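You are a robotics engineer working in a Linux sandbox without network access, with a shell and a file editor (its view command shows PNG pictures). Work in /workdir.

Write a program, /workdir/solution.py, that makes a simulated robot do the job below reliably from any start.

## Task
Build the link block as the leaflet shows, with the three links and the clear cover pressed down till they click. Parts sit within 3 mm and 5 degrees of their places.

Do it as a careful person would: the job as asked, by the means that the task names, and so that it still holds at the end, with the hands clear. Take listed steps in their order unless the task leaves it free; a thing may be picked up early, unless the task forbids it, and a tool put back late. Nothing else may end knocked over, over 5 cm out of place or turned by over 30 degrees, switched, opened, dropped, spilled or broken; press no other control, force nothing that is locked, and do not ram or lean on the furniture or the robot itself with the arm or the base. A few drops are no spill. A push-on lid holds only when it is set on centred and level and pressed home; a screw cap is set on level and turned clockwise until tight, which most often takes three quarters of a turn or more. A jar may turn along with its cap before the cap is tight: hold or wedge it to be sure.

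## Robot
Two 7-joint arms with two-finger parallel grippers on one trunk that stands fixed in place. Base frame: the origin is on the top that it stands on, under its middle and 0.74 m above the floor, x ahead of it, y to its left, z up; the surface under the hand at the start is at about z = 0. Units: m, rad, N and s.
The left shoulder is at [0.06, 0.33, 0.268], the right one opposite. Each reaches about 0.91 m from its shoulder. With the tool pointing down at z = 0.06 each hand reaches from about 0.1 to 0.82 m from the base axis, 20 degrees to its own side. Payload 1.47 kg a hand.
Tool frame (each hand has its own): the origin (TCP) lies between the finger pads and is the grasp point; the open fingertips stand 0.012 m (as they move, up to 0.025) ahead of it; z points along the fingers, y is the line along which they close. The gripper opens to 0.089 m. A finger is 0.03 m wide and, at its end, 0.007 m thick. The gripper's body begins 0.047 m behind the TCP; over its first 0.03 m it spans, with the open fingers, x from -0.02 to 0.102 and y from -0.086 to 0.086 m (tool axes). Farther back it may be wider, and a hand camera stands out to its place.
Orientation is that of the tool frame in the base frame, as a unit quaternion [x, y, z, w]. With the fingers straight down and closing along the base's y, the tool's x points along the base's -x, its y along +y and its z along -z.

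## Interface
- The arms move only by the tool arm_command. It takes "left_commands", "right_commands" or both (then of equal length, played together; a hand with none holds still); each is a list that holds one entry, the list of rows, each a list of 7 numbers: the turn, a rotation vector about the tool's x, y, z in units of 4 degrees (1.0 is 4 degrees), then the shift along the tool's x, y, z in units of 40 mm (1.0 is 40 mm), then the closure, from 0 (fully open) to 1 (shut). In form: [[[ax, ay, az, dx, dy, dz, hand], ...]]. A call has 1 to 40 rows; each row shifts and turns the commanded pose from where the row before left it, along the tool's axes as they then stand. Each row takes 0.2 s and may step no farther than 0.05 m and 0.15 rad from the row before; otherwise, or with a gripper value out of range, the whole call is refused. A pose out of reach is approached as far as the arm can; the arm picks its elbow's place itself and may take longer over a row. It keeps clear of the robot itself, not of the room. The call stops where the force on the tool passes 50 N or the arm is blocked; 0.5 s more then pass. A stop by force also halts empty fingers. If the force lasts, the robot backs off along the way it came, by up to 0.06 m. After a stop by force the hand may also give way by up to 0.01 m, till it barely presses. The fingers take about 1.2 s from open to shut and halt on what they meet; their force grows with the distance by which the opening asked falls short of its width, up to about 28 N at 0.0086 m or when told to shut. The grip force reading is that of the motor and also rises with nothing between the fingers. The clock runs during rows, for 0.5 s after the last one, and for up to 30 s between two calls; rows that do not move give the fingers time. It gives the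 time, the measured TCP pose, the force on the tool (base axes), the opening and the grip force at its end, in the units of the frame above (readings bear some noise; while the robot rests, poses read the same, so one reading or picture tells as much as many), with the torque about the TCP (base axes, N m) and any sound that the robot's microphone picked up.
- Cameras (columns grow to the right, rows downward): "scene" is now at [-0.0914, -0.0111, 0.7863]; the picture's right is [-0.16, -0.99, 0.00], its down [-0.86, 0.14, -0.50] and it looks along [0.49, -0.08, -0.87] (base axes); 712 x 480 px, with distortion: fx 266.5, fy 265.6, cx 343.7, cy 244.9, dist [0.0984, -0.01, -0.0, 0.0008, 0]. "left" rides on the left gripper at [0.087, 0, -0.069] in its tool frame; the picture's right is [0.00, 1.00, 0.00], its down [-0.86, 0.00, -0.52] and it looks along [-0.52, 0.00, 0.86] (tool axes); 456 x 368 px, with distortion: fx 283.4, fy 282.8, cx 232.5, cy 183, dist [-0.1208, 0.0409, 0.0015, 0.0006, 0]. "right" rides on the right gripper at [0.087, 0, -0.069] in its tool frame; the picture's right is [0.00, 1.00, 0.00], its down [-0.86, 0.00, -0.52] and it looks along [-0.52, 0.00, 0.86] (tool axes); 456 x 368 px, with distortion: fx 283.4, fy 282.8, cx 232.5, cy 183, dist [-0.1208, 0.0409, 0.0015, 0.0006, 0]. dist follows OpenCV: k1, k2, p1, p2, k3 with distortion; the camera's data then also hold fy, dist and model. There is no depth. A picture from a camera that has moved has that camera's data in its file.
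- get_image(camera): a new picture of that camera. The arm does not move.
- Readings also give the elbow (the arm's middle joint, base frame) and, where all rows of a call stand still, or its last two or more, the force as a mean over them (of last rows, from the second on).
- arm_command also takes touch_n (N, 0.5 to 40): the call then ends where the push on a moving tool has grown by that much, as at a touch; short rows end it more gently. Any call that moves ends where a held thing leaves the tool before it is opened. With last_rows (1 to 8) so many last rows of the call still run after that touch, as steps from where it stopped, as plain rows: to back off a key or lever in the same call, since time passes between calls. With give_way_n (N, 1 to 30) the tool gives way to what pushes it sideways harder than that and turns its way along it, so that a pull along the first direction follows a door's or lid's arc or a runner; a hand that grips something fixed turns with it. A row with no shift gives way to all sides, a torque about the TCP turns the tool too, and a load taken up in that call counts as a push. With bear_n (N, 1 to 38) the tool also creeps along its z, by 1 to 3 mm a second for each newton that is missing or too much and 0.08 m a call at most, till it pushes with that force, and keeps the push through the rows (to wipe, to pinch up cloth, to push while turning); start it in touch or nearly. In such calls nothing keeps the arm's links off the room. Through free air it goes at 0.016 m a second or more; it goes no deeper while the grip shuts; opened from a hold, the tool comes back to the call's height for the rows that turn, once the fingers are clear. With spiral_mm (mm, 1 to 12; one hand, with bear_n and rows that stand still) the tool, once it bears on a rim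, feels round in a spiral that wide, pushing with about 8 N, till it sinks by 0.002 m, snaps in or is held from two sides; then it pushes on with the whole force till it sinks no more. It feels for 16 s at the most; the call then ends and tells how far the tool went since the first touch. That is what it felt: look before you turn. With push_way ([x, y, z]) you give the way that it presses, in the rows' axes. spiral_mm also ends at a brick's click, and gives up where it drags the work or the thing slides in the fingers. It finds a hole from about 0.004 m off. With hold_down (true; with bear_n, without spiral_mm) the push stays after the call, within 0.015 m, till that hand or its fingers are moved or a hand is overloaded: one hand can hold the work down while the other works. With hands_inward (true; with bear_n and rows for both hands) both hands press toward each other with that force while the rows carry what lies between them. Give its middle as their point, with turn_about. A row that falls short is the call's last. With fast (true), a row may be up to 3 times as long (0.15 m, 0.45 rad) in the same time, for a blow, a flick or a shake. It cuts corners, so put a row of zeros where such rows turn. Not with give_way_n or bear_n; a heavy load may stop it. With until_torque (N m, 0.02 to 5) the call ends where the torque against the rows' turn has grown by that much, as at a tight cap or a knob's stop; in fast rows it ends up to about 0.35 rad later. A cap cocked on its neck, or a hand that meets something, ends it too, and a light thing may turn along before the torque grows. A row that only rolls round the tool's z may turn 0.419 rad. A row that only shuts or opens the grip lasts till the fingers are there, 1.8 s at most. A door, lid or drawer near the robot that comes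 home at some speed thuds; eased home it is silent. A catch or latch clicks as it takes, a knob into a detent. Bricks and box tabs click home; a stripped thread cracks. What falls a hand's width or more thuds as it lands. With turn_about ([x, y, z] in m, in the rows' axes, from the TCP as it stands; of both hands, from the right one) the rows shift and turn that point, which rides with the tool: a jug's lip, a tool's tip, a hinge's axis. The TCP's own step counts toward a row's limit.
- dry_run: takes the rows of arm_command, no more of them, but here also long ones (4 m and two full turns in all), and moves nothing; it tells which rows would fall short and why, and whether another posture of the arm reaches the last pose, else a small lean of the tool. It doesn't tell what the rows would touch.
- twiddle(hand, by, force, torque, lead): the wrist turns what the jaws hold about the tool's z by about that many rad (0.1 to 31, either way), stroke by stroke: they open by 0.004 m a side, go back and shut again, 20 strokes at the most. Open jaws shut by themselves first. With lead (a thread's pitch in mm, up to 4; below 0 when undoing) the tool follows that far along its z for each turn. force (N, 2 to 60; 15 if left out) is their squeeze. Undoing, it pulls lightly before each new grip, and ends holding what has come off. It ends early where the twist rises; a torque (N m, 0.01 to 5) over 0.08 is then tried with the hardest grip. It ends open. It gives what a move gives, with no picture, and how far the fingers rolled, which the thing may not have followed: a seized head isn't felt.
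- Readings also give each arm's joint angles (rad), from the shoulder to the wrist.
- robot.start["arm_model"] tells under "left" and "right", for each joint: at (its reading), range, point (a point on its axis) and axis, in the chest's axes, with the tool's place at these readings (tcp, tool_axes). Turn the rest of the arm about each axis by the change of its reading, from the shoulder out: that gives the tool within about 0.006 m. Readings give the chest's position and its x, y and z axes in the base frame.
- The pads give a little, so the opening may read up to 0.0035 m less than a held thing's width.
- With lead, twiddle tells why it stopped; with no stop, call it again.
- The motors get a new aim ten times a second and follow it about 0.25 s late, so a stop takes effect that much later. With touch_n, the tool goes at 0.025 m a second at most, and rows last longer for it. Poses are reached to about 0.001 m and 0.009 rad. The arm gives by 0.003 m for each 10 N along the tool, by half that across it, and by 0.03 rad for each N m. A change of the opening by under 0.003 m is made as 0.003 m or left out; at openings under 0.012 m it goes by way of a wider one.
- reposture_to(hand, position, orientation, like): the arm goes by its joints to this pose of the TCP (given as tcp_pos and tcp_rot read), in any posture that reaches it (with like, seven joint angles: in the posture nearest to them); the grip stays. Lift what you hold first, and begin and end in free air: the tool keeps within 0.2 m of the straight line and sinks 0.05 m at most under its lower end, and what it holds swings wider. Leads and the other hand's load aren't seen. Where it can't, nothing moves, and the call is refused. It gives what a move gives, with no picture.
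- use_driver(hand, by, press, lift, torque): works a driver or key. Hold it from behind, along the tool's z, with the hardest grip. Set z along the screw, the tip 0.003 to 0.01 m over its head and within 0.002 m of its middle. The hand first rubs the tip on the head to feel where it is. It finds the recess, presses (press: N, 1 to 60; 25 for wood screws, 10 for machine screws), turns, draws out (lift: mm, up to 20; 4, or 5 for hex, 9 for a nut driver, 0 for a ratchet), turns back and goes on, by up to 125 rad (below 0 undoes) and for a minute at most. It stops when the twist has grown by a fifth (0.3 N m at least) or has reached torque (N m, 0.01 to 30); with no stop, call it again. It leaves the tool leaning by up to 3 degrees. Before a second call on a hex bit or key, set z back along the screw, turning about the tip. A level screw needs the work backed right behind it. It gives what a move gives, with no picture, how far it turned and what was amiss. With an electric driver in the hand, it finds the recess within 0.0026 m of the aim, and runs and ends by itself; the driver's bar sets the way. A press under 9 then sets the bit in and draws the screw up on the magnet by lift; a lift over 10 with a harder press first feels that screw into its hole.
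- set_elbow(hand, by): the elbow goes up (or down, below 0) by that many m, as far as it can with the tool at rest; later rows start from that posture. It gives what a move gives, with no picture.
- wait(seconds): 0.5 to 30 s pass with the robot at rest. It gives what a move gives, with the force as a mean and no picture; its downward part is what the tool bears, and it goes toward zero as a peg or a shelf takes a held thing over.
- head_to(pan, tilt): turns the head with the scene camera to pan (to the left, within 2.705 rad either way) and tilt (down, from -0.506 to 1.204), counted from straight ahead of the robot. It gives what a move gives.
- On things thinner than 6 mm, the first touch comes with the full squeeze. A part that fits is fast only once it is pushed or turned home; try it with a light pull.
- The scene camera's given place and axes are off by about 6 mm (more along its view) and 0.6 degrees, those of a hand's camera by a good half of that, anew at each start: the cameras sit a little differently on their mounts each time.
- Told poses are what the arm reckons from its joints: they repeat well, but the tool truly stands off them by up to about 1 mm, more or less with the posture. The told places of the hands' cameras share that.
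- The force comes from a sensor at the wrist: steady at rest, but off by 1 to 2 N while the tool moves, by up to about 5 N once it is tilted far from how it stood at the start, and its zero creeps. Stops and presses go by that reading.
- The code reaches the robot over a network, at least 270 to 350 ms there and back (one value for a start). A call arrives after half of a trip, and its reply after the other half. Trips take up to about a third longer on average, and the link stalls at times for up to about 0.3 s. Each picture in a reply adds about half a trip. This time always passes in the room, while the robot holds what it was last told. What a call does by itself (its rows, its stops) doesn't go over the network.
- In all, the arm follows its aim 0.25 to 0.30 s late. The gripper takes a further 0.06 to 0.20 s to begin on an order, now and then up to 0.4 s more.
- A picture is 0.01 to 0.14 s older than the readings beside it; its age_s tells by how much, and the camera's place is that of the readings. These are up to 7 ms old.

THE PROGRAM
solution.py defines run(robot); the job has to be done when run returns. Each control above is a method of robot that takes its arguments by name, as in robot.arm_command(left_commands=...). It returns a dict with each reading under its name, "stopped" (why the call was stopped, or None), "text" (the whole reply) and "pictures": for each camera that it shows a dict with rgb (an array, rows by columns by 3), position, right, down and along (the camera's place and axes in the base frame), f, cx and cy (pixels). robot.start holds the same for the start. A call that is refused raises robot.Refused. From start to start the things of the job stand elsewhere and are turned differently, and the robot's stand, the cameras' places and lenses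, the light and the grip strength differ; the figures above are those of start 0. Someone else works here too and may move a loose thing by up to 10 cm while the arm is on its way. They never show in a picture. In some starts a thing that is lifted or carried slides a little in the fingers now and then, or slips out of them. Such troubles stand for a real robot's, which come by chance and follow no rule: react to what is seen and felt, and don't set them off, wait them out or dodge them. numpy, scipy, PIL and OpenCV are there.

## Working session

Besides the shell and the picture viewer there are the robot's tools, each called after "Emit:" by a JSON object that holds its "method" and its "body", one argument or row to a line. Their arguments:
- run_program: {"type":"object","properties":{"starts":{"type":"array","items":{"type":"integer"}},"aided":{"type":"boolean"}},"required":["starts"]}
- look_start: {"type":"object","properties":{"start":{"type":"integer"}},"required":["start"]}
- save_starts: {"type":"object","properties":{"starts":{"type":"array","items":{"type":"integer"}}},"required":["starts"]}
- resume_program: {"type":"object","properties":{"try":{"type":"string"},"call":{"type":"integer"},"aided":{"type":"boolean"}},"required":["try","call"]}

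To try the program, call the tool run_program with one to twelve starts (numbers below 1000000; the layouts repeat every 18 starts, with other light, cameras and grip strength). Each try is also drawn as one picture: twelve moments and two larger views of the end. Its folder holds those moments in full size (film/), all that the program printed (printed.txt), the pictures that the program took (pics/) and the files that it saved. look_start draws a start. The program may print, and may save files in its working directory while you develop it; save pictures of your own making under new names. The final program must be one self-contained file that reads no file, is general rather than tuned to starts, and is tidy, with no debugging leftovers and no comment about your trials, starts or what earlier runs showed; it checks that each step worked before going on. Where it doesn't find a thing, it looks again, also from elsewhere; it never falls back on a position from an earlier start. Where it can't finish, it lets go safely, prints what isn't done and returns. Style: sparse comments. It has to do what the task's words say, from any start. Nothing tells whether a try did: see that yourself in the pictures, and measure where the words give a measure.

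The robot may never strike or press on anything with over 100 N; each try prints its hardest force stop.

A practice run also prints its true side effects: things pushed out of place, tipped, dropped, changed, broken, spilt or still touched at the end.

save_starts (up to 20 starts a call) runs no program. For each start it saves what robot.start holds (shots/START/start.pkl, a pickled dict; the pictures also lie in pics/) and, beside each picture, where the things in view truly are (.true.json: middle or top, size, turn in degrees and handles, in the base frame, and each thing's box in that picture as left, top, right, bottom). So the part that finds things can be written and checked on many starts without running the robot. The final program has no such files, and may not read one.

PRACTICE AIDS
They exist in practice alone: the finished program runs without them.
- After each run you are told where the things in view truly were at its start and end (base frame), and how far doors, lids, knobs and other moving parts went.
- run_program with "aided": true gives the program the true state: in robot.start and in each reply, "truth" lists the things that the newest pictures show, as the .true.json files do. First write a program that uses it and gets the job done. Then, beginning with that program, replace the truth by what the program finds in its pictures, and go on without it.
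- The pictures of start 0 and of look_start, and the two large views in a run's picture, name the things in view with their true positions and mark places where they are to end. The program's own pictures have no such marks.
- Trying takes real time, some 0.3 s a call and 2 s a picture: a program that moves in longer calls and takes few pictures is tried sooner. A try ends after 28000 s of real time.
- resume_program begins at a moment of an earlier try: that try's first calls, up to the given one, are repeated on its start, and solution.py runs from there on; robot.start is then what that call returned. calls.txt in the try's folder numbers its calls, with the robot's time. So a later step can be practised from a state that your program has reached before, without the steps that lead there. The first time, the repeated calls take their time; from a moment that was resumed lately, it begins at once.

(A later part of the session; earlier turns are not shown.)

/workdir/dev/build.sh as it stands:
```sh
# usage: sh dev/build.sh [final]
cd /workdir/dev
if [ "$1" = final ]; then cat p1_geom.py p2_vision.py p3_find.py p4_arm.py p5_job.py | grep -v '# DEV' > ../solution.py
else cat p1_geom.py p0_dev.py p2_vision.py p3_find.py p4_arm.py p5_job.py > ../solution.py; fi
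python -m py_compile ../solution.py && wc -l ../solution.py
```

```bash
cd /workdir && cat dev/p5_job.py
```

```text
# ---------------------------------------------------------------- grips

class Grip:
    """The tool's pose in a part's frame: the fingers come along way, close along across, and reach to the point."""

    def __init__(self, point, way, across, width, lean, offset, cost, room, narrow=False):
        frame = shift(*np.array(point) * MM)
        frame[:3, :3] = np.array([np.cross(across, way), across, way]).T
        corner = 0.015 if lean < 0 else -0.015
        self.width, self.opening = width * MM, (width + room) * MM
        self.pose = (frame @ shift(corner * (1 - abs(lean) / 45) + offset * MM) @ turn("y", lean)
                     @ shift(-corner, 0, -fingertip(self.width)))
        self.tag = f"{'TSB'[int(way[2]) + 1]}{width:.0f}{'+' if sum(across) > 0 else '-'}" + (f"/{lean}" if lean else "") + (f"o{offset}" if offset else "") + (f"n{np.round(point).astype(int).tolist()}" if narrow else "") + "r" * (room == 9)  # DEV
        self.narrow = narrow
        self.from_top = way[2] < 0 and abs(lean) < 40 and not narrow
        self.cost = cost + abs(lean) / 25 + abs(offset) / 12 + 4 * (not self.from_top)


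def grips(points, way, across, width, leans=(0, -15, 15, -30, 30), offsets=(0,), cost=0.0, room=16):
    """Grips with the camera on either side; those from the side also come from the opposite one."""
    mirrors = [(1, 1, 1)] + [(-1, -1, 1)] * bool(points[0] or points[1] or not way[2])
    return [Grip(np.multiply(points, mirror), way * mirror, side * across, width, lean, offset, cost, room)
            for mirror in mirrors for side in (1, -1) for lean in leans for offset in offsets]


@functools.cache
def narrow_grips(kind):
    """Shallow grips from all sides, for a part that has fallen between other things."""
    found = []
    choices = (X, -X, Y, -Y, Z, -Z), range(0, 360, 15), range(-36, 37, 4), (8, 14)
    for across, angle, offset, depth in itertools.product(*choices):
        way = apply(spin(across * math.radians(angle)), np.roll(across, 1))
        axes = np.array([np.cross(across, way), across, way])
        points = (kind.points - kind.middle) @ axes.T / MM
        points = points[abs(points[:, 0] - offset) < 16.5]
        if kind is COVER or not len(points):
            continue
        tip = points[:, 2].min() + depth
        half = points[points[:, 2] < tip + 1.5, 1].max()
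        touched = points[(abs(points[:, 0] - offset) < 13) & (points[:, 2] < tip - 2) & (points[:, 1] > half - 0.3)]
        span = np.linalg.norm(np.ptp(touched, axis=0)) if len(touched) else 0
        if span > 5:
            lever = np.linalg.norm(touched.mean(0)[::2])
            found.append(Grip(kind.middle / MM + (offset, 0, tip) @ axes, way, across, 2 * half, 0, 0,
                              1 + lever / span + 8 / depth, 8, narrow=True))
    return found


X, Y, Z = np.eye(3)
GRIPS = {
    TERMINAL: (grips((0, 0, 34), -Z, Y, 16.4, (0, -15, 15), (0, -7, 7))
               + grips((0, 0, 37.5), -Z, X, 12, (0, -15, 15), (0, -7, 7), 0.5)
               + grips((0, 0, 28), -Z, Y, 16.4, (-30, 30, -38, 38), (0, -6, 6, -12, 12))
               + grips((0, 0, 28), -Z, X, 14.1, (-30, 30, -38, 38), (0, -6, 6, -12, 12), 0.5)
               + grips((5, 0, 9), X, Y, 14) + grips((0, 5, 9), Y, X, 14)
               + grips((0, 0, 18), Z, X, 14) + grips((0, 0, 18), Z, Y, 14)),
    LINK: (grips((0, 0, 20), -Z, X, 14) + grips((5, 0, 10), X, Y, 62)
           + grips((5, 0, 37), X, Y, 44, cost=1) + grips((0, 0, 14), Z, X, 3)),
    BARRIER: (grips((0, 0, 64), -Z, X, 4) + grips((0, 0, 64), -Z, X, 4, cost=1.5, room=9)
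              + grips((1.8, 0, 30), X, Y, 68)),
    COVER: (grips((0, 0, 92), -Z, X, 27.2, (0,)) + grips((0, 0, 92), -Z, Y, 27.2, (0,))
            + grips((0, 0, 88), -Z, X, 27.2, (-45, 45, -55, 55)) + grips((0, 0, 88), -Z, Y, 27.2, (-45, 45, -55, 55))
            + grips((82, 0, 26), Z, X, 2.5, (-45, 45, -35, 35, -55, 55), cost=2))}

# The leaflet's parts in its order, placed in the base's frame; the label is on the -y side.
STEPS = ([Thing(TERMINAL, flat(x * MM, y * MM, 0.012, 90)) for x, y in HOLES]
         + [Thing(LINK, shift(x * MM, 0, 0.048)) for x in (-52, 0, 52)]
         + [Thing(BARRIER, shift(x * MM, 0, 0.012)) for x in (-26, 26)] + [Thing(COVER, shift(0, 0, 0.0085))])
RIM = {TERMINAL: 0.016, LINK: 0.014, BARRIER: 0.016, COVER: 0.0195}
CLICKING = LINK, COVER
STATIONS = ((0.26, 0.05, 0.33, 0, -12), (0.28, 0.3, 0.33, 0, -12), (0.3, 0.42, 0.3, -90, -10),
            (0.32, 0.05, 0.33, 180, -10), (0.32, 0.3, 0.33, 180, -10))
STANDOFF = 0.06


def on_table(point):
    return 0.1 < point[0] < 0.55 and abs(point[1]) < 0.55


def cheapest(options, extra):
    """The (cost, item) that costs least once the slowly computed extra is added."""
    best = math.inf, None
    for cost, item in sorted(options, key=lambda option: option[0]):
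        if cost >= best[0]:
            break
        best = min(best, (cost + extra(*item), item), key=lambda option: option[0])
    return best


def tightness(arm, poses, width, blocks):
    """A cost for how narrowly the hand passes along the poses; infinite if it does not."""
    if poses[0][2, 2] > -0.4:
        return math.inf
    spheres = carried([poses[0], *polyline(poses, step=0.015)], hand_spheres(width))
    rooms = clearance(spheres, blocks)
    if rooms[0] < 0.0085 or rooms.min() < 0.0005 or arm.trunk_room(spheres).min() < 0:
        return math.inf
    return max(0.0, 1.5 - clearance(spheres, blocks, -1.0).min() / 0.005)


def path_cost(arm, poses, width, blocks):
    cost = tightness(arm, poses, width, blocks)
    return cost if cost == math.inf else cost + arm.effort(poses, blocks, width)


@functools.cache
def partners(kind, grip):
    """The grips from the top with which the other hand can take over a part so held."""
    if kind is COVER or grip.narrow:
        return []
    hand = np.vstack([carried([grip.pose], hand_spheres(grip.width + room))[0] for room in (0, 0.012)])
    return [other for other in GRIPS[kind] if other.from_top and other.cost < 1
            and sphere_gap(carried([other.pose, backed(other.pose, 0.03)], hand_spheres(other.opening)), hand).min() > 0.004]


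def meetings(giver, relative, place):
    """Poses of the giver's tool at the place, with costs, such that the other tool comes from its own side."""
    along = unit(Z - relative[:3, 2])
    up = -(Z + relative[:3, 2])
    up = unit(up if np.linalg.norm(up) > 0.1 else np.cross(Y, along))
    frame = np.eye(4)
    frame[:3, :3] = np.array([along, np.cross(up, along), up]).T
    return [(abs(yaw) / 60 + abs(roll) / 90, flat(*place, yaw - 90 * giver.side) @ turn("x", roll) @ inverse(frame))
            for yaw in (0, -30, 30, -60, 60) for roll in (0, -30, 30, -60, 60, -90, 90)]


def pinched(grip, part, tool, kind):
    """The part's pose in the tool's frame once the pads have centred it and laid it flat between them."""
    error = inverse(grip.pose) @ inverse(part) @ tool
    twist = rotvec(error) * (1 if kind is COVER else Y)
    return inverse(grip.pose @ shift(*error[:3, 3] * (1, 0, 1)) @ spin(twist))


# ---------------------------------------------------------------- the job

class Job:
    def __init__(self, robot):
        self.arms = left, right = Arm(robot, "left"), Arm(robot, "right")
        left.other, right.other = right, left
        self.pillars = [Thing(PILLAR, shift(*arm.foot)) for arm in self.arms]
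        self.furniture, self.loose, self.fitted, self.mirages = [], [], [], []
        self.base = None
        self.calibrated, self.stale, self.disturbed = False, True, False
        self.surveys = 0
        self.tries = collections.Counter()

    @property
    def todo(self):
        return [step for step in STEPS if step not in self.fitted]

    def things(self, but=None):
        fitted = [Thing(step.kind, self.base.pose @ step.pose) for step in self.fitted]
        things = [*self.pillars, *self.furniture, self.base, *fitted, *self.loose]
        return [thing for thing in things if thing and thing is not but]

    def blocks(self, but=None):
        if not self.base:
            return np.array([box((450, 800), (-450, 300), (0, 270)).planes, box((0, 800), 800, (0, 130)).planes])
        return np.array([block for thing in self.things(but) if thing.kind is not PILLAR for block in thing.blocks])

    def holder(self):
        return next((arm for arm in self.arms if arm.held), None)

    # Getting about

    def visit(self, arm, poses):
        """Goes to the first of the poses that can be reached; tells whether there was one."""
        blocks = np.array([*self.blocks(), *(thing.block for thing in arm.other.load())])
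        for pose in poses:
            try:
                arm.travel(pose, blocks)
                return True
            except NoWay:
                pass
        return False

    def park(self, arm):
        if np.linalg.norm(arm.pose[:3, 3] - arm.parking) > 0.03:
            yaws = heading(-arm.pose[:3, 0]), 0, arm.side * 90, 180
            self.visit(arm, [pointing_down(arm.parking, yaw) for yaw in yaws])

    def withdraw(self, arm):
        """Takes the hand straight up, or else straight back, until it and its load are clear of everything."""
        blocks = self.blocks()
        for way, distance in itertools.product((raised, backed), (0, 0.025, 0.05, 0.08, 0.12)):
            poses = line(arm.aim, way(arm.aim, distance))
            trace = arm.trace(arm.joints, poses)
            if trace is not None and arm.passable(trace[-1], blocks):
                if distance:
                    arm.follow(poses)
                return

    def look_around(self, arm, point, height, first_yaw=0.0):
        """Up to three pictures from over the point, with the camera on different sides."""
        self.park(arm.other)
        views = []
        way = 90 if math.cos(math.radians(first_yaw + 90)) > 0 else -90
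        outward = shift(*0.06 * unit(point[:2] - arm.foot))
        for index in range(4):
            pose = pointing_down((*point[:2], height), first_yaw + way * index) @ shift(-0.01 if index % 2 else 0.02)
            poses = pose, raised(pose, 0.05), outward @ pose, shift(-0.05, 0, 0.03) @ pose
            if len(views) < 3 and self.visit(arm, poses):
                views.append(arm.look())
        return views

    # Seeing

    def survey(self):
        """Looks over the whole table with both hands and finds everything that is not yet fitted."""
        views = []
        dx, dy, dyaw = ((0, 0, 0), (-0.02, 0.06, 35), (0.01, -0.06, -35))[self.surveys % 3]
        self.surveys += 1
        for arm in self.arms:
            self.park(arm.other)
            for x, y, z, yaw, lean in STATIONS:
                y += dy + 0.1 * (arm.side < 0 and y > 0.1)
                if self.visit(arm, [pointing_down((x + dx, arm.side * y, z), arm.side * (yaw + dyaw), lean)]):
                    views.append(arm.look())
        if len(views) < 3:
            raise Trouble("the hands cannot get to look at the table")
        self.find_base(views)
        settled = [part.middle for part in self.loose if not part.doubtful]
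        self.loose = []
        wanted, hunches = self.todo[0].kind, []
        seats = [self.base.pose @ step.pose for step in self.todo if step.kind is wanted]
        for kind in RESTS:
            if self.missing(kind) > 0:
                known = [thing for thing in self.things() if thing.kind is not COVER]
                clear, faint = find(kind, views, known, self.missing(kind), seats if kind is wanted else ())
                self.loose += sorted(clear, key=self.letdowns)[:self.missing(kind)]
                if kind is wanted and self.missing(kind) > 0:
                    area = self.base.middle[:2] - 0.1, self.base.middle[:2] + 0.1
                    faint[1:1] = [Thing(kind, pose) for _, pose in tumbled(kind, views, self.things(), 1, area)]
                    hunches = sorted(faint, key=self.letdowns)[:3]
        for part in self.loose:
            moved = not any(np.linalg.norm(part.middle - middle) < 0.006 for middle in settled)
            part.doubtful = part.kind is COVER or part.pose[2, 2] < 0.98 or self.surveys > 1 and moved
        note('survey', [(t.kind.name[0] + '?' * t.doubtful, round(t.score, 2), (t.middle * 1000).round().tolist(), round(angle_between(t.pose[:3, 2], UP))) for t in self.loose])  # DEV
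        while self.missing(wanted) > 0 and hunches:
            self.loose.append(hunches.pop(0))
            self.examine(self.nearest(self.loose[-1]), self.loose[-1])
        self.stale, self.disturbed = False, bool(self.fitted)

    def missing(self, kind):
        """How many parts of the kind are neither fitted, nor held, nor known to lie about."""
        known = self.loose + [arm.held for arm in self.arms if arm.held]
        return sum(step.kind is kind for step in self.todo) - sum(part.kind is kind for part in known)

    def letdowns(self, part):
        return sum(np.linalg.norm(part.middle - middle) < 0.03 for middle in self.mirages)

    def nearest(self, part):
        return min(self.arms, key=lambda arm: np.linalg.norm(part.middle[:2] - arm.foot))

    def examine(self, arm, part):
        """Finds from close by how the part lies; forgets it if it is not there."""
        height = part.middle[2] + 0.14
        views = part.views[arm] = self.look_around(arm, part.middle, height)
        if len(views) < 3:
            views = views + self.look_around(arm.other, part.middle, height)
        DUMP(part, views, self)  # DEV
        score, pose = identify(part, views, self.things(part)) if len(views) > 1 else (SURE[part.kind], part.pose)
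        note('  examined', part.kind.name, len(views), round(score, 2), pose is not None and (delta(part.pose, pose), (apply(pose, part.kind.middle) * 1000).round().tolist(), pose[2, :3].round(2).tolist()))  # DEV
        if score < SURE[part.kind]:
            self.loose.remove(part)
            self.mirages.append(part.middle)
            self.stale = True
        else:
            part.pose = pose

    def find_base(self, views):
        leaflet = find_large(LEAFLET, views, self.pillars, 1)
        boards = find_large(BOARD, views, self.pillars + leaflet, 2)
        starts = [pose for _, pose in guesses(BASE, views, self.pillars + leaflet, 4)]
        if not leaflet or not starts:
            raise Trouble("the leaflet or the base is not to be seen")
        self.furniture = leaflet + boards
        if not self.calibrated:
            self.base = Thing(BASE, starts[0])
            self.calibrate(views)
        last = self.base.pose
        starts = [pose if pose[:3, 0] @ last[:3, 0] > 0 else pose @ turn("z", 180) for pose in starts]
        self.base.pose = self.fit_base([last, *starts], views, self.pillars + leaflet)
        refine(boards, views, (5, 5, 0, 0, 0, 2), (6, 3, 2, 1.5), self.things())

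    def fit_base(self, starts, views, others):
        score, pose = best_fit(assembly(self.fitted), starts, views, (4, 4, 0, 0, 0, 2), others,
                               lambda *fit: support(*fit, both_ways=True))
< truncated lines 291-556 >
...(-0.15, 0, 0.15), (0.14, 0.2, 0.3)):
                place = 8 * (0.36 - x) + 2 * abs(y) + 6 * z + 2 * ramp(self.off_base((x, y, z)), 0.08, 0)
                options += [(cost + place + extra, (grip, meeting))
                            for extra, meeting in meetings(giver, giver.held.pose @ grip.pose, (x, y, z))]

        def effort(grip, meeting):
            tool = meeting @ giver.held.pose @ grip.pose
            hands = (giver, meeting, giver.width), (taker, tool, grip.opening)
            if min(clearance(carried([pose], hand_spheres(width)), blocks)[0] for _, pose, width in hands) < 0.03:
                return math.inf
            return sum(arm.effort([pose, backed(pose, STANDOFF)], blocks, width, False) for arm, pose, width in hands)

        for _ in range(6):
            cost, choice = cheapest(options, effort)
            if not choice:
                break
            options = [option for option in options if option[1] is not choice]
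            grip, meeting = choice
            note('meeting', 'cost %.2f' % cost, 'grip', grip.tag, meeting[:3, 3] * 1000, meeting[:3, 2].round(2).tolist())  # DEV
            try:
                giver.travel(meeting, blocks, [backed(meeting, STANDOFF)])
                giver.check_hold()
                (part,) = giver.load()
                tool = part.pose @ grip.pose
                taker.set_width(grip.opening)
                taker.travel(backed(tool, STANDOFF), blocks, [tool])
            except NoWay:
                self.park(taker)
                continue
            slid = [shift(*way * distance) @ part.pose for way in (-UP, giver.pose[:3, 2]) for distance in (0, 0.004, 0.008)]
            score, pose = best_fit(kind, slid[1:], [taker.look()], (1.5, 1.5, 1.5, 1, 1, 1), ())
            note('  offered', delta(part.pose, pose, tool), round(score, 2))  # DEV
            self.close_on(taker, Thing(kind, pose), grip)
            self.let_go(giver, 0.012)
            giver.move(backed(giver.aim, STANDOFF))
            return True
        return False

    def resting_way(self, arm, held, grip):
        """The cost of setting the part on a free spot, upright if it can be, and the tool's pose there."""
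        kind, blocks = held.kind, self.blocks()
        spots = [(*board.pose[:2, 3], 0.018) for board in self.furniture if board.kind is BOARD and kind is COVER]
        spots += [(x, y, 0.0) for x in np.arange(0.22, 0.46, 0.055) for y in np.arange(-0.35, 0.41, 0.05)]
        tilts = [turn("x", 0), turn("x", 90), turn("x", -90)] if kind is COVER else [
            turn("x", 0), turn("y", 90), turn("y", -90), turn("x", 90), turn("x", -90), turn("x", 180)]
        for rank, tilt in enumerate(tilts):
            rest = resting(kind, tilt)
            if (rest @ inverse(held.pose))[2, 2] > (-0.45 if arm.held else -0.55):
                continue
            options = []
            for spot, yaw in itertools.product(spots, range(0, 360, 45)):
                pose = flat(*spot, yaw) @ rest
                room = clearance(carried([raised(pose, 0.016)], kind.filling), blocks, -1.0)[0]
                if room > 0.0135:
                    tool = pose @ inverse(held.pose)
                    cost = (3 * abs(spot[1] - 0.6 * arm.foot[1]) + 3 * abs(spot[0] - 0.32)
                            + (not spot[2] if kind is COVER else 30 * max(0.0, 0.05 - room)))
                    options.append((cost, ([raised(tool, 0.04), tool, backed(tool, STANDOFF)],)))
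            cost, choice = cheapest(options, lambda path: path_cost(arm, path, grip.opening, blocks))
            if choice:
                return cost + 3 * bool(rank), choice[0][1]
        return math.inf, None

    def check_swing(self, arm):
        """Measures how far the cover has swung about its knob between the fingers."""
        knob = apply(arm.held.pose, KNOB.middle)
        starts = [turned(arm.pose, knob, turn("y", angle)) @ arm.held.pose for angle in range(-48, 49, 4)]
        score, pose = best_fit(COVER, starts, [arm.look()], (1, 1, 1, 1.5, 1.5, 1.5), (), support)
        note('  swing', delta(arm.pose @ arm.held.pose, pose, arm.pose), round(score, 2))  # DEV
        if score > 0.4:
            arm.held.pose = inverse(arm.pose) @ pose

    def set_down(self, arm):
        self.park(arm.other)
        swings = arm.held.kind is COVER and arm.grip.width > 0.02
        for _ in range(1 + swings):
            if swings:
                self.check_swing(arm)
            tool = self.resting_way(arm, arm.held, arm.grip)[1]
            if tool is None:
                raise Trouble(f"there is no free spot for the {arm.held.kind.name}")
            note('set down', arm.name, tool[:3, 3] * 1000, tool[:3, 2].round(2).tolist())  # DEV
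            arm.travel(raised(tool, 0.04), self.blocks(), [tool, backed(tool, STANDOFF)])
            arm.check_hold()
        self.tries[arm, arm.grip] += 0.5
        arm.feel(5, raised(tool, -0.006))
        arm.check_hold()
        note('  touch %.1f' % (1000 * (arm.pose[2, 3] - tool[2, 3])))  # DEV
        if arm.held.kind is COVER and arm.pose[2, 3] > tool[2, 3] + 0.004:
            arm.press(6)
            note('  press %.1f' % (1000 * (arm.pose[2, 3] - tool[2, 3])))  # DEV
        self.loose.append(Thing(arm.held.kind, tool @ arm.held.pose))
        self.let_go(arm, 0.016)
        arm.feel(3, tool)
        arm.move(backed(arm.aim, STANDOFF))

    def clicked(self):
        return any("snap" in arm.heard for arm in self.arms)

    def feel_for_slot(self, arm, idle_force, idle_torque):
        """Slides the barrier on the rim under a light push, from side to side and away from the end that bears;
        tells whether it sank."""
        across, along = self.base.pose[:3, 0], self.base.pose[:3, 1]
        top = arm.pose[2, 3]
        arm.press(4, 5)
        for sideways in (2.4, -4.8, 2.4, 0, 0, 0) * 2 + (3, -6, 3):
            if arm.pose[2, 3] < top - 0.003:
                break
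            force, lever = arm.force - idle_force, arm.pose[:3, :3] @ arm.held.pose[:3, 3]
            bearing = (arm.torque - idle_torque - np.cross(lever, force)) @ across
            note('   bears %.0f' % (1000 * bearing / max(2, force[2])), force, '%.1f' % (1000 * (arm.pose[2, 3] - top)), (arm.pose[:3, 3] - self.base.pose[:3, 3]) @ self.base.pose[:3, :2] * 1000)  # DEV
            step = sideways * across if sideways else -math.copysign(1.3, bearing) * along
            arm.press(4, 4, line(arm.aim, shift(*step * MM) @ arm.aim, 0.6 * MM))
        return arm.pose[2, 3] < top - 0.003

    def insert(self, arm, seat):
        """Brings the held part to its seat, presses it home and lets go; tells whether it went in."""
        kind = arm.held.kind
        rim, hover, push = RIM[kind], self.hover(seat), 22 if kind in CLICKING else 14

        def height():
            return (arm.pose @ arm.held.pose)[2, 3] - seat[2, 3]

        def tool(over):
            return raised(self.base.pose @ seat @ inverse(arm.held.pose), over)

        def on_rim():
            return height() > rim - 0.005 and not self.clicked()

        arm.misses += 1
        self.park(arm.other)
        arm.travel(tool(hover), self.blocks(), [tool(0)])
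        if DROP(kind, seat): arm.move(raised(shift(*DROP.rng.normal(0, DROP.sigma, 2)) @ arm.aim, 0.01) @ spin(DROP.rng.normal(0, 0.15, 3))); arm.set_width(0.05); arm.width = 0; note('DROPPED')  # DEV
        arm.check_hold()
        self.check_base(arm.look())
        if kind in (LINK, BARRIER) and arm.misses > 1:
            self.check_load(arm)
            self.park(arm.other)
        arm.move(tool(hover - 0.004))
        idle = arm.force, arm.torque
        if not arm.feel(6, tool(rim + 0.006)):
            note('  above', delta(tool(rim + 0.006), arm.pose))  # DEV
            arm.feel(10, tool(rim + 0.003), tool(-0.004))
        arm.check_hold()
        note('  touch %.1f' % (1000 * height()), delta(tool(0), arm.pose), arm.force)  # DEV
        blocked = height() > rim + 0.012 or kind is BARRIER and on_rim() and not self.feel_for_slot(arm, *idle)
        if not blocked and (kind in CLICKING or height() > 0.002):
            arm.press(push)
            note('  press %.1f' % (1000 * height()), arm.force, arm.heard)  # DEV
            if on_rim() and kind is not BARRIER:
                arm.press(10, 1, spiral_mm=4)
                note('  spiral %.1f' % (1000 * height()), delta(tool(0), arm.pose))  # DEV
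                arm.press(push)
                note('  press %.1f' % (1000 * height()), arm.force, arm.heard)  # DEV
        if on_rim():
            arm.move(raised(arm.pose, hover - height()))
            return False
        self.let_go(arm, 0.016 if kind is COVER else 0.008)
        above = raised(arm.pose, 0.05)
        arm.move(above, above @ shift(y=math.copysign(0.025, arm.side * above[1, 1])))
        return True

    def press_home(self, arm, kind, seat):
        """Presses on the part's top with the fingertips until it clicks."""
        self.check_base(arm.look())
        part = Thing(kind, self.base.pose @ seat)
        tools = [part.pose @ grip.pose for grip in grips((0, 0, kind.high[2] / MM), -Z, X, 0, (0,))]
        tool = min(tools, key=lambda pose: gap(arm.pose, pose)[1])
        arm.set_width(0.0)
        arm.travel(raised(tool, 0.02), np.array([*self.blocks(), part.block]), [tool])
        if arm.feel(8, raised(tool, -0.006)):
            note('  fingertips', delta(tool, arm.pose))  # DEV
            for newtons in (26, 36):
                if not self.clicked():
                    arm.press(newtons, 8)
                    note('  press', delta(tool, arm.pose), arm.force, arm.heard)  # DEV
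        arm.move(raised(arm.pose, 0.05))
        if not self.clicked():
            raise Trouble(f"the {kind.name} did not click")

    def get_at(self, parts, seat):
        """Takes the next step toward holding one of the parts; tells whether there was one."""
        choice = self.choose(parts, seat)[1]
        for part in [] if choice else parts:
            if not part.views:
                self.examine(self.nearest(part), part)
                return True
            choice = self.choose([part], seat, narrow_grips)[1]
            if choice:
                break
            way = self.drag_way(part, seat)
            if way:
                self.drag(*way)
                return True
        if choice:
            self.take(*choice)
        return bool(choice)

    def fetch(self, step):
        """Goes for what lies on the base, else for a part for the step, else for what lies in the way to one."""
        wanted = [part for part in self.loose if part.kind is step.kind]
        for parts in (self.strays(), wanted, *([other] for other in self.neighbours(wanted))):
            if self.get_at(parts, step.pose if all(part.kind is step.kind for part in parts) else None):
                return
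        raise Trouble(f"no {step.kind.name} is seen that can be taken")

    def advance(self, step):
        """Does the next thing toward filling the step's seat; tells whether it is filled."""
        arm, kind, seat = self.holder(), step.kind, step.pose
        if not arm:
            filled = self.adopt(step)
            if not filled and not self.stale:
                self.fetch(step)
            return filled
        wanted = arm.held.kind is kind and arm.misses < 3
        place = self.seat_way(arm, arm.grip, kind, seat)[1] if wanted else None
        if place is None:
            if not (wanted and self.hand_over(arm, seat)):
                self.set_down(arm)
            return False
        if not self.insert(arm, place):
            return False
        if kind not in CLICKING:
            view = arm.look()
            self.check_base(view)
            return self.check_seated(step, [view])
        if not self.clicked():
            self.press_home(arm, kind, seat)
        return True

    def recover(self):
        for arm in self.arms:
            arm.aim = arm.pose
            with contextlib.suppress(Trouble):
                if arm.held:
                    arm.set_width(0.0)
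                    arm.check_hold()
            with contextlib.suppress(Trouble):
                self.withdraw(arm)
        for arm in self.arms:
            with contextlib.suppress(Trouble):
                self.park(arm)
                posture = np.append(arm.parked[:6], arm.joints[6])
                if not arm.held and abs(posture - arm.joints).max() > 0.1 and arm.swing_ok(arm.joints, posture, self.blocks()):
                    arm.repose(posture)

    def tick_off(self, step):
        """Counts the step as done; parts that only stand in their seats are inspected before others cover them."""
        self.fitted.append(step)
        self.disturbed |= step.kind not in CLICKING and self.todo[0].kind in CLICKING
        for arm in self.arms:
            arm.heard = ""

    def build(self):
        """Fills the seats in their order, whatever state things are in."""
        rounds, troubles = collections.Counter(), collections.Counter()
        while self.todo and rounds[self.todo[0]] < 100 and troubles[self.todo[0]] < 14:
            step = self.todo[0]
            rounds[step] += 1
            try:
                if self.stale:
                    self.survey()
                elif self.disturbed and (self.holder() or not self.strays()):
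                    self.inspect()
                elif self.advance(step):
                    self.tick_off(step)
            except (Trouble, ValueError, cv2.error) as trouble:
                print(f"{step.kind.name}: {trouble}")
                note('TROUBLE', trouble, '' if isinstance(trouble, Trouble) else __import__('traceback').format_exc())  # DEV
                self.recover()
                troubles[step] += 1
                self.stale |= troubles[step] % 3 == 0 or not isinstance(trouble, NoWay)
                if step.kind in CLICKING and self.clicked() and not self.holder():
                    self.tick_off(step)

    def put_away(self, arm):
        """Leaves what the hand still holds on a free spot, or else on whatever is under it."""
        with contextlib.suppress(Trouble):
            self.set_down(arm)
        if arm.held:
            arm.feel(5, raised(arm.pose, -arm.pose[2, 3]))
            self.let_go(arm, 0.016)
            arm.move(backed(arm.aim, STANDOFF))

    def run(self):
        for arm in self.arms:
            with contextlib.suppress(Trouble):
                arm.move(raised(arm.aim, max(0.01, 0.33 - arm.aim[2, 3])))
        self.fitted = STEPS[:CFG.get('fitted', 0)]  # DEV
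        self.build()
        for arm in self.arms:
            with contextlib.suppress(Trouble):
                if arm.held:
                    self.put_away(arm)
                self.park(arm)
        missing = [step.kind.name for step in self.todo]
        print("Not fitted: " + ", ".join(missing) if missing else "The link block is built.")


def run(robot):
    robot = Logged(robot)  # DEV
    Job(robot).run()
```

```bash
cd /workdir && sed -n 288,558p dev/p5_job.py
```

```text
    def fit_base(self, starts, views, others):
        score, pose = best_fit(assembly(self.fitted), starts, views, (4, 4, 0, 0, 0, 2), others,
                               lambda *fit: support(*fit, both_ways=True))
        note('  base', delta(self.base.pose, pose), round(score, 2))  # DEV
        if score < 0.38:
            raise Trouble("the base does not show clearly")
        return pose

    def calibrate(self, views):
        """Finds from the base how each hand's camera sits on its mount, and which side bears the label."""
        close = []
        things = [self.base] + [thing for thing in self.furniture if thing.kind is BOARD]
        others = [thing for thing in self.things() if thing not in things]
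        freedom = dict(spread=(10, 10, 0, 0, 0, 3), others=others, lens=(4, 4, 8, 0.5, 0.5, 0.5))
        for arm in self.arms[::-1]:
            arm.camera_fix = np.eye(4)
            own = [view for view in views if view.arm is arm]
            if len(own) < 2:
                raise Trouble(f"the {arm.name} hand cannot get to look at the table")
            refine(things, own, reaches=(10, 6, 3), **freedom)
            near = self.look_around(arm, self.base.middle, 0.13, heading(self.base.pose[:3, 1]))
            refine(things, own + near, reaches=(6, 3, 2, 1.5), **freedom)
            note('calibrated', arm.name, fixstr(arm.camera_fix), len(near), near and support(self.base, near))  # DEV
            if len(near) < 2 or support(self.base, near) < 0.5:
                raise Trouble("the base does not show clearly")
            close += near
        contrast = label_contrast(self.base, close + views)
        note('label', contrast)  # DEV
        if contrast < 0:
            self.base.pose = self.base.pose @ turn("z", 180)
        self.calibrated = True

    def check_base(self, *views):
        """Measures the base anew from close by; its row of like parts is also tried one step on."""
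        last = self.base.pose
        starts = around(last, 0.006) + [last @ shift(x) for x in (-0.052, 0.052)]
        loads = [load for arm in self.arms for load in arm.load()] if len(views) < 2 else []
        pose = self.fit_base(starts, views, self.pillars + self.loose + loads)
        if gap(last, pose)[0] > 0.012:
            raise Trouble("the base is not where it was")
        self.base.pose = pose

    def check_load(self, arm):
        """Lets the other hand see from the side how the part that hangs over the base has slid between the fingers."""
        (part,), toward = arm.load(), heading(self.base.middle[:2] - arm.other.foot)
        options = []
        for side, skew, lean in itertools.product((0, 180), (0, -20, 20, -40, 40), (25, 5)):
            yaw = heading(arm.pose[:3, 1]) + side + skew
            pose = pointing_down((0, 0, 0), yaw, lean)
            pose = shift(*part.middle - 0.03 * UP - apply(pose @ CAMERA_MOUNT, 0.27 * Z)) @ pose
            options.append((abs(skew) + 0.2 * abs(wrap(yaw - toward)) - lean, pose))
        options.sort(key=lambda option: option[0])
        if not self.visit(arm.other, [pose for _, pose in options]):
            return
        view, own = arm.other.look(), self.base.pose
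        self.check_base(view)
        tool = self.base.pose @ inverse(own) @ arm.pose
        self.base.pose = own
        starts = [raised(turned(tool, 0.018 * Z, turn("y", angle)) @ arm.held.pose, -slide)
                  for angle in range(-24, 25, 6) for slide in (0, 0.006)]
        score, pose = best_fit(part.kind, starts, [view], (6, 0.2, 6, 0, 10, 0), self.things(), axes=tool[:3, :3])
        note('  load', delta(tool @ arm.held.pose, pose, tool), round(score, 2), round(wrap(heading(view.pose[:3, 2]) - heading(arm.pose[:3, 1]), 180)))  # DEV
        if score > SURE[part.kind]:
            arm.held.pose = inverse(tool) @ pose

    def check_part(self, part, views):
        spread = (3, 3, 2, 2, 2, 4) if len(views) > 2 else (3, 3, 0, 0, 0, 8)
        score, pose = best_fit(part.kind, around(part.pose, 0.004), views, spread, self.things(part))
        note('  part', delta(part.pose, pose), round(score, 2))  # DEV
        if score < 0.9 * SURE[part.kind]:
            raise Trouble(f"the {part.kind.name} is not where it was")
        part.pose = pose

    def in_seat(self, part, seat):
        error = inverse(self.base.pose @ seat) @ part.pose
        return (np.linalg.norm(apply(error, part.kind.middle) - part.kind.middle) < 0.003
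                and angle_between(error[:3, 2], UP) < 6 and abs(wrap(heading(error[:3, 0]), 180)) < 10)

    def adopt(self, step):
        """Tells whether a loose part proves to sit in the step's seat; it then no longer counts as loose."""
        for part in self.loose[:]:
            if part.kind is step.kind and part.kind not in CLICKING and self.in_seat(part, step.pose):
                if not part.views:
                    self.examine(self.nearest(part), part)
                if part in self.loose and self.in_seat(part, step.pose):
                    self.loose.remove(part)
                    return True
        return False

    def check_seated(self, step, views):
        """Tells whether the step's part shows in its seat; if not, it counts as loose and gets a closer look."""
        kind, seat = step.kind, self.base.pose @ step.pose
        starts = [raised(seat, height) for height in (0, 0.005, 0.01)] + variants(kind, seat) * (len(views) > 1)
        score, pose = best_fit(kind, starts, views, (0.3, 0.3, 2, 0, 0, 4 * (kind is TERMINAL)), self.things())
        note('  seated', delta(starts[0], pose, self.base.pose), round(score, 2))  # DEV
        if score > SURE[kind] and self.in_seat(Thing(kind, pose), step.pose):
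            return True
        self.loose.append(Thing(kind, seat))
        self.examine(views[0].arm, self.loose[-1])
        return self.adopt(step)

    def inspect(self):
        """Looks at the base from close by and takes back each step whose unclamped part has left its seat."""
        arm = self.holder() or self.nearest(self.base)
        views = self.look_around(arm, self.base.middle, 0.15, heading(self.base.pose[:3, 1]))
        if len(views) < 2:
            views = self.look_around(arm.other, self.base.middle, 0.15, heading(self.base.pose[:3, 1]))
        self.disturbed = False
        if len(views) < 2:
            raise NoWay("the hands cannot get to look at the base")
        note('inspect', len(views))  # DEV
        self.check_base(*views)
        clamped = [step.pose[0, 3] for step in self.fitted if step.kind is LINK]
        for step in [step for step in self.fitted if step.pose[0, 3] not in clamped]:
            self.fitted.remove(step)
            if self.check_seated(step, views):
                self.fitted.append(step)

    def off_base(self, point):
        """How far the point lies beside the base; below 0 if it is over it."""
        return (abs(apply(inverse(self.base.pose), point)[:2]) - BASE.high[:2]).max()

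    def strays(self):
        """The loose parts that lie on the base."""
        return [part for part in self.loose if self.off_base(part.middle) < 0]

    # Choosing

    def seat_way(self, arm, grip, kind, seat):
        """The cost of bringing a part so gripped to its seat, and the better way round to do it."""
        if not grip.from_top:
            return math.inf, None
        blocks, options = self.blocks(), []
        for angle in (0, 180):
            place = seat @ turn("z", angle)
            tool = self.base.pose @ place @ grip.pose
            path = [raised(tool, self.hover(place)), tool]
            twist = 0.002 * gap(arm.pose, tool)[1]
            options.append((twist + tightness(arm, path, grip.width + 0.003, blocks), (path, place)))
        cost, choice = cheapest(options, lambda path, place: arm.effort(path, blocks, grip.width))
        return cost, choice and choice[1]

    def hover(self, seat):
        """How far over its seat a part hangs clear of all that is fitted."""
        tops = [step.pose[2, 3] + step.kind.high[2] for step in self.fitted]
        return max([0.05, *tops]) + SAG + 0.015 - seat[2, 3]

    def onward_cost(self, arm, grip, kind, seat):
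        """What it takes to get a part so gripped toward the seat; with no seat, to set it down."""
        if seat is not None and grip.from_top:
            return min(4.0, self.seat_way(arm, grip, kind, seat)[0])
        if seat is not None and partners(kind, grip):
            return 0.0
        return 1.0 + self.resting_way(arm, Thing(kind, inverse(grip.pose)), grip)[0]

    def choose(self, parts, seat, grips_for=GRIPS.get):
        """The cost and the (arm, part, grip) that serve best for the seat."""
        options = []
        for part in parts:
            blocks = self.blocks(part)
            for arm, grip in itertools.product(self.arms, grips_for(part.kind)):
                tool = part.pose @ grip.pose
                cost = (grip.cost + tightness(arm, [backed(tool, STANDOFF), tool], grip.opening, blocks)
                        + 2 * self.tries[arm, grip] + 8 * max(0.0, -arm.side * tool[1, 3] - 0.03)
                        + 0.5 * np.linalg.norm(tool[:2, 3] - arm.foot))
                options.append((cost, (arm, part, grip)))
        onward_cost = functools.cache(lambda arm, grip, kind: self.onward_cost(arm, grip, kind, seat))

        def extra(arm, part, grip):
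            tool = part.pose @ grip.pose
            cost = arm.effort([backed(tool, STANDOFF), tool, raised(tool, 0.045)], self.blocks(part), grip.opening)
            return cost if cost == math.inf else cost + onward_cost(arm, grip, part.kind)

        return cheapest(options, extra)

    def drag_way(self, part, seat):
        """The arm and the tool's path that draw the part, with the fingertips on it, to where it can be taken."""
        blocks, start = self.blocks(part), part.pose
        core = apply(start, (0, 0, 0.027) if part.kind is LINK else part.kind.middle)
        outer = max(apply(start, part.kind.corners), key=lambda point: math.dist(point[:2], self.nearest(part).foot))
        faces, tools = part.block[part.block[:, 2] > 0.05], []
        for arm, share, yaw, lean in itertools.product(self.arms, (0, 0.7), range(0, 360, 45), (0, -20, 20, -35, 35)):
            spot = core + share * (outer - core)
            top = spot + UP * (-(faces[:, :3] @ spot + faces[:, 3]) / faces[:, 2]).min()
            tool = pointing_down(top, yaw, lean) @ shift(-0.015 * np.sign(lean), 0, -fingertip(0))
            tools.append((abs(lean) / 25 + 5 * share + 2 * self.tries[arm, yaw], arm, yaw, tool))
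        options = []
        for distance, bearing in itertools.product((0.04, 0.07, 0.11), range(0, 360, 30)):
            way = distance * turn("z", bearing)[:3, 0]
            course = [raised(shift(*way * t) @ start, 0.004) for t in np.linspace(0, 1, 12)]
            rooms = clearance(carried(course, part.kind.filling), blocks, -1.0)
            if rooms.min() > max(-0.008, min(0.0, rooms[0]) - MM) and on_table(core + way):
                part.pose = shift(*way) @ start
                fallen = toppled(part.kind, part.pose)
                if part.kind is not COVER and clearance(carried([fallen], part.kind.filling), blocks, -1.0)[0] > 0:
                    part.pose = fallen
                cost = self.choose([part], seat)[0] + 15 * distance + 0.5 * self.tries[bearing]
                part.pose = start
                options += [(cost + extra, (arm, [raised(tool, 0.045), tool, shift(*way) @ tool], yaw, bearing))
                            for extra, arm, yaw, tool in tools]
        return cheapest(options, lambda arm, path, *_: path_cost(arm, path, 0.0, blocks))[1]

    def neighbours(self, parts):
        """The other loose parts that may be in the fingers' way to these, the nearest first."""
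        def room(other):
            return min((clearance(carried([part.pose], part.kind.filling), np.array([other.block]), -1.0)[0]
                        for part in parts), default=math.inf)
        return sorted((other for other in self.loose if other not in parts and room(other) < 0.05), key=room)

    # Handling

    def take(self, arm, part, grip):
        """Picks the part up, or first looks at it closely if it is in doubt."""
        if part.doubtful and arm not in part.views:
            return self.examine(arm, part)
        note('take', part.kind.name, arm.name, grip.tag, (part.middle * 1000).round())  # DEV
        self.park(arm.other)
        self.tries[arm, grip] += 1
        tool = part.pose @ grip.pose
        arm.set_width(grip.opening)
        arm.travel(backed(tool, STANDOFF), self.blocks(), [tool, raised(tool, 0.045)])
        part.doubtful = True
        self.check_part(part, part.views.get(arm, []) + [arm.look()])
        self.disturbed |= bool(self.fitted) and self.off_base(part.middle) < 0.01
        self.close_on(arm, part, grip)
        self.loose.remove(part)
        arm.move(raised(arm.aim, 0.045))
        self.withdraw(arm)
        arm.check_hold()
        self.tries[arm, grip] -= 1

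    def drag(self, arm, path, yaw, bearing):
        above, tool, end = path
        self.tries.update([(arm, yaw), bearing])
        note('drag', arm.name, tool[:3, 3] * 1000, end[:3, 3] * 1000, tool[:3, 2].round(2).tolist())  # DEV
        self.park(arm.other)
        arm.set_width(0.0)
        arm.travel(above, self.blocks(), [tool, end])
        self.stale = True
        if arm.feel(4, raised(tool, -0.008)):
            arm.press(4, 0, line(arm.aim, end @ inverse(tool) @ arm.aim, 0.004))
        arm.move(raised(arm.pose, 0.04))

    def close_on(self, arm, part, grip):
        tool = part.pose @ grip.pose
        arm.move(backed(tool, 0.035))
        if arm.feel(7, tool):
            arm.move(backed(arm.aim, 0.04))
            raise Trouble(f"a finger met something beside the {part.kind.name}")
        arm.set_width(0.0)
        note('  grip', 'w %.1f' % (arm.width * 1000), delta(tool, arm.pose, tool), arm.force)  # DEV
        if not -0.0018 < arm.width - grip.width < 0.0022:
            arm.set_width(grip.opening)
            arm.move(backed(arm.aim, 0.04))
            raise Trouble(f"the fingers did not close right on the {part.kind.name}")
        arm.held, arm.grip, arm.misses = Thing(part.kind, pinched(grip, part.pose, arm.pose, part.kind)), grip, 0

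    def let_go(self, arm, room):
        arm.held = None
        arm.set_width(min(arm.grip.width + room, FULL_WIDTH))

    def hand_over(self, giver, seat):
        """Passes the part to the other hand, which takes it from its top; tells whether there was a way."""
        taker, kind = giver.other, giver.held.kind
        giver.misses += 1
        blocks, options = self.blocks(), []
        for grip in partners(kind, giver.grip):
            cost = grip.cost + self.seat_way(taker, grip, kind, seat)[0]
            for x, y, z in itertools.product((0.36, 0.3), (-0.15, 0, 0.15), (0.14, 0.2, 0.3)):
                place = 8 * (0.36 - x) + 2 * abs(y) + 6 * z + 2 * ramp(self.off_base((x, y, z)), 0.08, 0)
                options += [(cost + place + extra, (grip, meeting))
```

```bash
cd /workdir && sed -i "s/'?' \* t.doubtful/'?' * bool(t.doubtful)/" dev/p5_job.py && sh dev/build.sh && cat dev/p0_dev.py dev/p1_geom.py
```

```text
2019 ../solution.py


import pickle, re, time, sys
np.set_printoptions(precision=1, suppress=True, linewidth=250)
_NOTES = None
_STATE = dict(n=0, t=0.0)
def note(*a):
    global _NOTES
    if _NOTES is None: _NOTES = open('notes.txt', 'w')
    print('%d/%.0f' % (_STATE['n'], _STATE['t']), *[round(float(x), 2) if isinstance(x, np.floating) else x for x in a], file=_NOTES, flush=True)
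def fixstr(F): return f'{F[:3,3]*1000} {np.round(np.degrees(rotvec(F)),2).tolist()}'
def delta(a, b, axes=np.eye(4)):
    R = axes[:3, :3]
    d = (b[:3, 3] - a[:3, 3]) @ R * 1000; r = np.degrees(rotvec(b @ inverse(a))) @ R
    return '(%.1f %.1f %.1f|%.1f %.1f %.1f)' % (*d, *r)
def tail(r): return ' | '.join(l for l in r['text'].split('\n') if l and not re.match(r'(left_|right_|chest|head|time_s|left joints|right joints)', l))[:300]
class Logged:
    def __init__(self, robot):
        self._r, self.start, self.Refused = robot, robot.start, robot.Refused
        self._f = open('log.txt', 'w'); self._p = open('replies.pkl', 'wb'); self._h = 'left'
        pickle.dump(('start', {}, dict(robot.start)), self._p)
    def __getattr__(self, name):
        def call(**kw):
            short = {k: (f'{len(v[0])} rows sum {np.round(np.sum(v[0], 0)[:6], 2).tolist()} c={v[0][-1][6]:.2f}' if k.endswith('commands') else np.round(v, 2).tolist() if isinstance(v, list) else v) for k, v in kw.items()}
            _STATE['n'] += 1
            try: r = getattr(self._r, name)(**kw)
            except self.Refused as e:
                print(_STATE['n'], name, short, 'REFUSED', e, file=self._f, flush=True); pickle.dump((name, kw, str(e)), self._p); self._p.flush(); raise
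            pickle.dump((name, kw, dict(r)), self._p); self._p.flush()
            _STATE['t'] = r.get('time_s', _STATE['t'])
            h = self._h = kw.get('hand') or ('left' if 'left_commands' in kw else 'right' if 'right_commands' in kw else self._h)
            st = f"t={r['time_s']:.1f} {np.array(r[h + '_tcp_pos']) * 1000} q{np.round(r[h + '_joint angles'], 2).tolist()} w={r[h + '_gripper_width'] * 1000:.1f} F{np.array(r[h + '_ft_force'])}" if 'left_tcp_pos' in r else ''
            print(_STATE['n'], name, short, st, tail(r) if name != 'get_image' else '', file=self._f, flush=True)
            return r
        return call

import os
def HOOK(*starts): return any(os.getcwd().endswith('start%d' % n) for n in starts)

CFG = eval(open('/workdir/dev/cfg.py').read()) if '/runs/' in os.getcwd() else {}
def DROP(kind, seat):
    if not CFG.get('drops'): return False
    if not hasattr(DROP, 'rng'):
        DROP.rng = np.random.default_rng([int(x) for x in re.findall(r'\d+', os.getcwd())]); DROP.at = list(CFG['drops']); DROP.sigma = CFG.get('sigma', 0.012)
    i = next(i for i, s in enumerate(STEPS) if s.kind is kind and np.allclose(s.pose[:3, 3], seat[:3, 3]))
    if i in DROP.at: DROP.at.remove(i); return True
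def DUMP(part, views, job):
    if '/runs/' in os.getcwd():
        with open('exam.pkl', 'ab') as f: pickle.dump(dict(n=_STATE['n'], kind=part.kind.name, pose=part.pose, views=[v.n for v in views], known=[(t.kind.name, t.pose) for t in job.things(part)], fitted=len(job.fitted), base=job.base.pose), f)
"""Builds the link block: six fork terminals, three links, two barriers and the clear cover."""
import collections
import contextlib
import functools
import itertools
import math

import cv2
import numpy as np
from scipy import ndimage
from scipy.spatial import ConvexHull
from scipy.spatial.transform import Rotation

MM = 0.001
UP = np.array([0.0, 0.0, 1.0])


class Trouble(Exception):
    """A step did not work."""


class NoWay(Trouble):
    """The arm has no clear way to a pose."""


# ---------------------------------------------------------------- poses

def shift(x=0.0, y=0.0, z=0.0):
    pose = np.eye(4)
    pose[:3, 3] = x, y, z
    return pose


def spin(vector):
    pose = np.eye(4)
    pose[:3, :3] = cv2.Rodrigues(np.asarray(vector, float))[0]
    return pose


def turn(axis, degrees):
    return spin(np.eye(3)["xyz".index(axis)] * math.radians(degrees))


def flat(x, y, z, degrees):
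    return shift(x, y, z) @ turn("z", degrees)


def pointing_down(position, yaw=0.0, lean=0.0):
    """Tool pose; the camera faces along yaw, and lean swings the fingers that way too."""
    return flat(*position, yaw) @ turn("y", 180 - lean)


def raised(pose, height):
    return shift(z=height) @ pose


def backed(pose, distance):
    return pose @ shift(z=-distance)


def inverse(pose):
    out = np.eye(4)
    out[:3, :3] = pose[:3, :3].T
    out[:3, 3] = -pose[:3, :3].T @ pose[:3, 3]
    return out


def apply(pose, points):
    return np.asarray(points) @ pose[:3, :3].T + pose[:3, 3]


def rotvec(pose):
    return Rotation.from_matrix(pose[..., :3, :3]).as_rotvec()


def heading(vector):
    return math.degrees(math.atan2(vector[1], vector[0]))


def wrap(angle, period=360.0):
    return (angle + period / 2) % period - period / 2


def angle_between(a, b):
    return math.degrees(math.acos(np.clip(np.dot(a, b), -1, 1)))


def gap(a, b):
    """Distance (m) and angle (degrees) between two poses."""
    return np.linalg.norm(a[:3, 3] - b[:3, 3]), math.degrees(np.linalg.norm(rotvec(inverse(a) @ b)))


def unit(vectors):
    return vectors / np.maximum(np.linalg.norm(vectors, axis=-1, keepdims=True), 1e-12)


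def moved_planes(pose, planes):
    return planes @ inverse(pose)


# ---------------------------------------------------------------- shapes

class Solid:
    """A convex body, given by its corners in mm."""

    def __init__(self, corners, colour=None):
        self.corners = np.array(corners, float) * MM
        self.colour = colour
        hull = ConvexHull(self.corners)
        self.planes = hull.equations[np.unique(hull.equations.round(6) + 0.0, axis=0, return_index=True)[1]]
        self.edges = []
        for i, others in enumerate(hull.neighbors):
            for j in others[others > i]:
                normals = hull.equations[[i, j], :3]
                if normals[0] @ normals[1] < 0.9999:
                    ends = sorted(set(hull.simplices[i]) & set(hull.simplices[j]))
                    self.edges.append((*self.corners[ends], *normals))


def box(x, y, z, colour=None):
    spans = [span if isinstance(span, tuple) else (-span, span) for span in (x, y, z)]
    return Solid(list(itertools.product(*spans)), colour)


def ring(x, y, z, radius, count=24):
    angles = np.arange(count) * 2 * math.pi / count
    return [(x + radius * math.cos(a), y + radius * math.sin(a), z) for a in angles]


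def rectangle(x, y, z, half_x, half_y):
    return [(x + i * half_x, y + j * half_y, z) for i, j in ((-1, -1), (1, -1), (1, 1), (-1, 1))]
```

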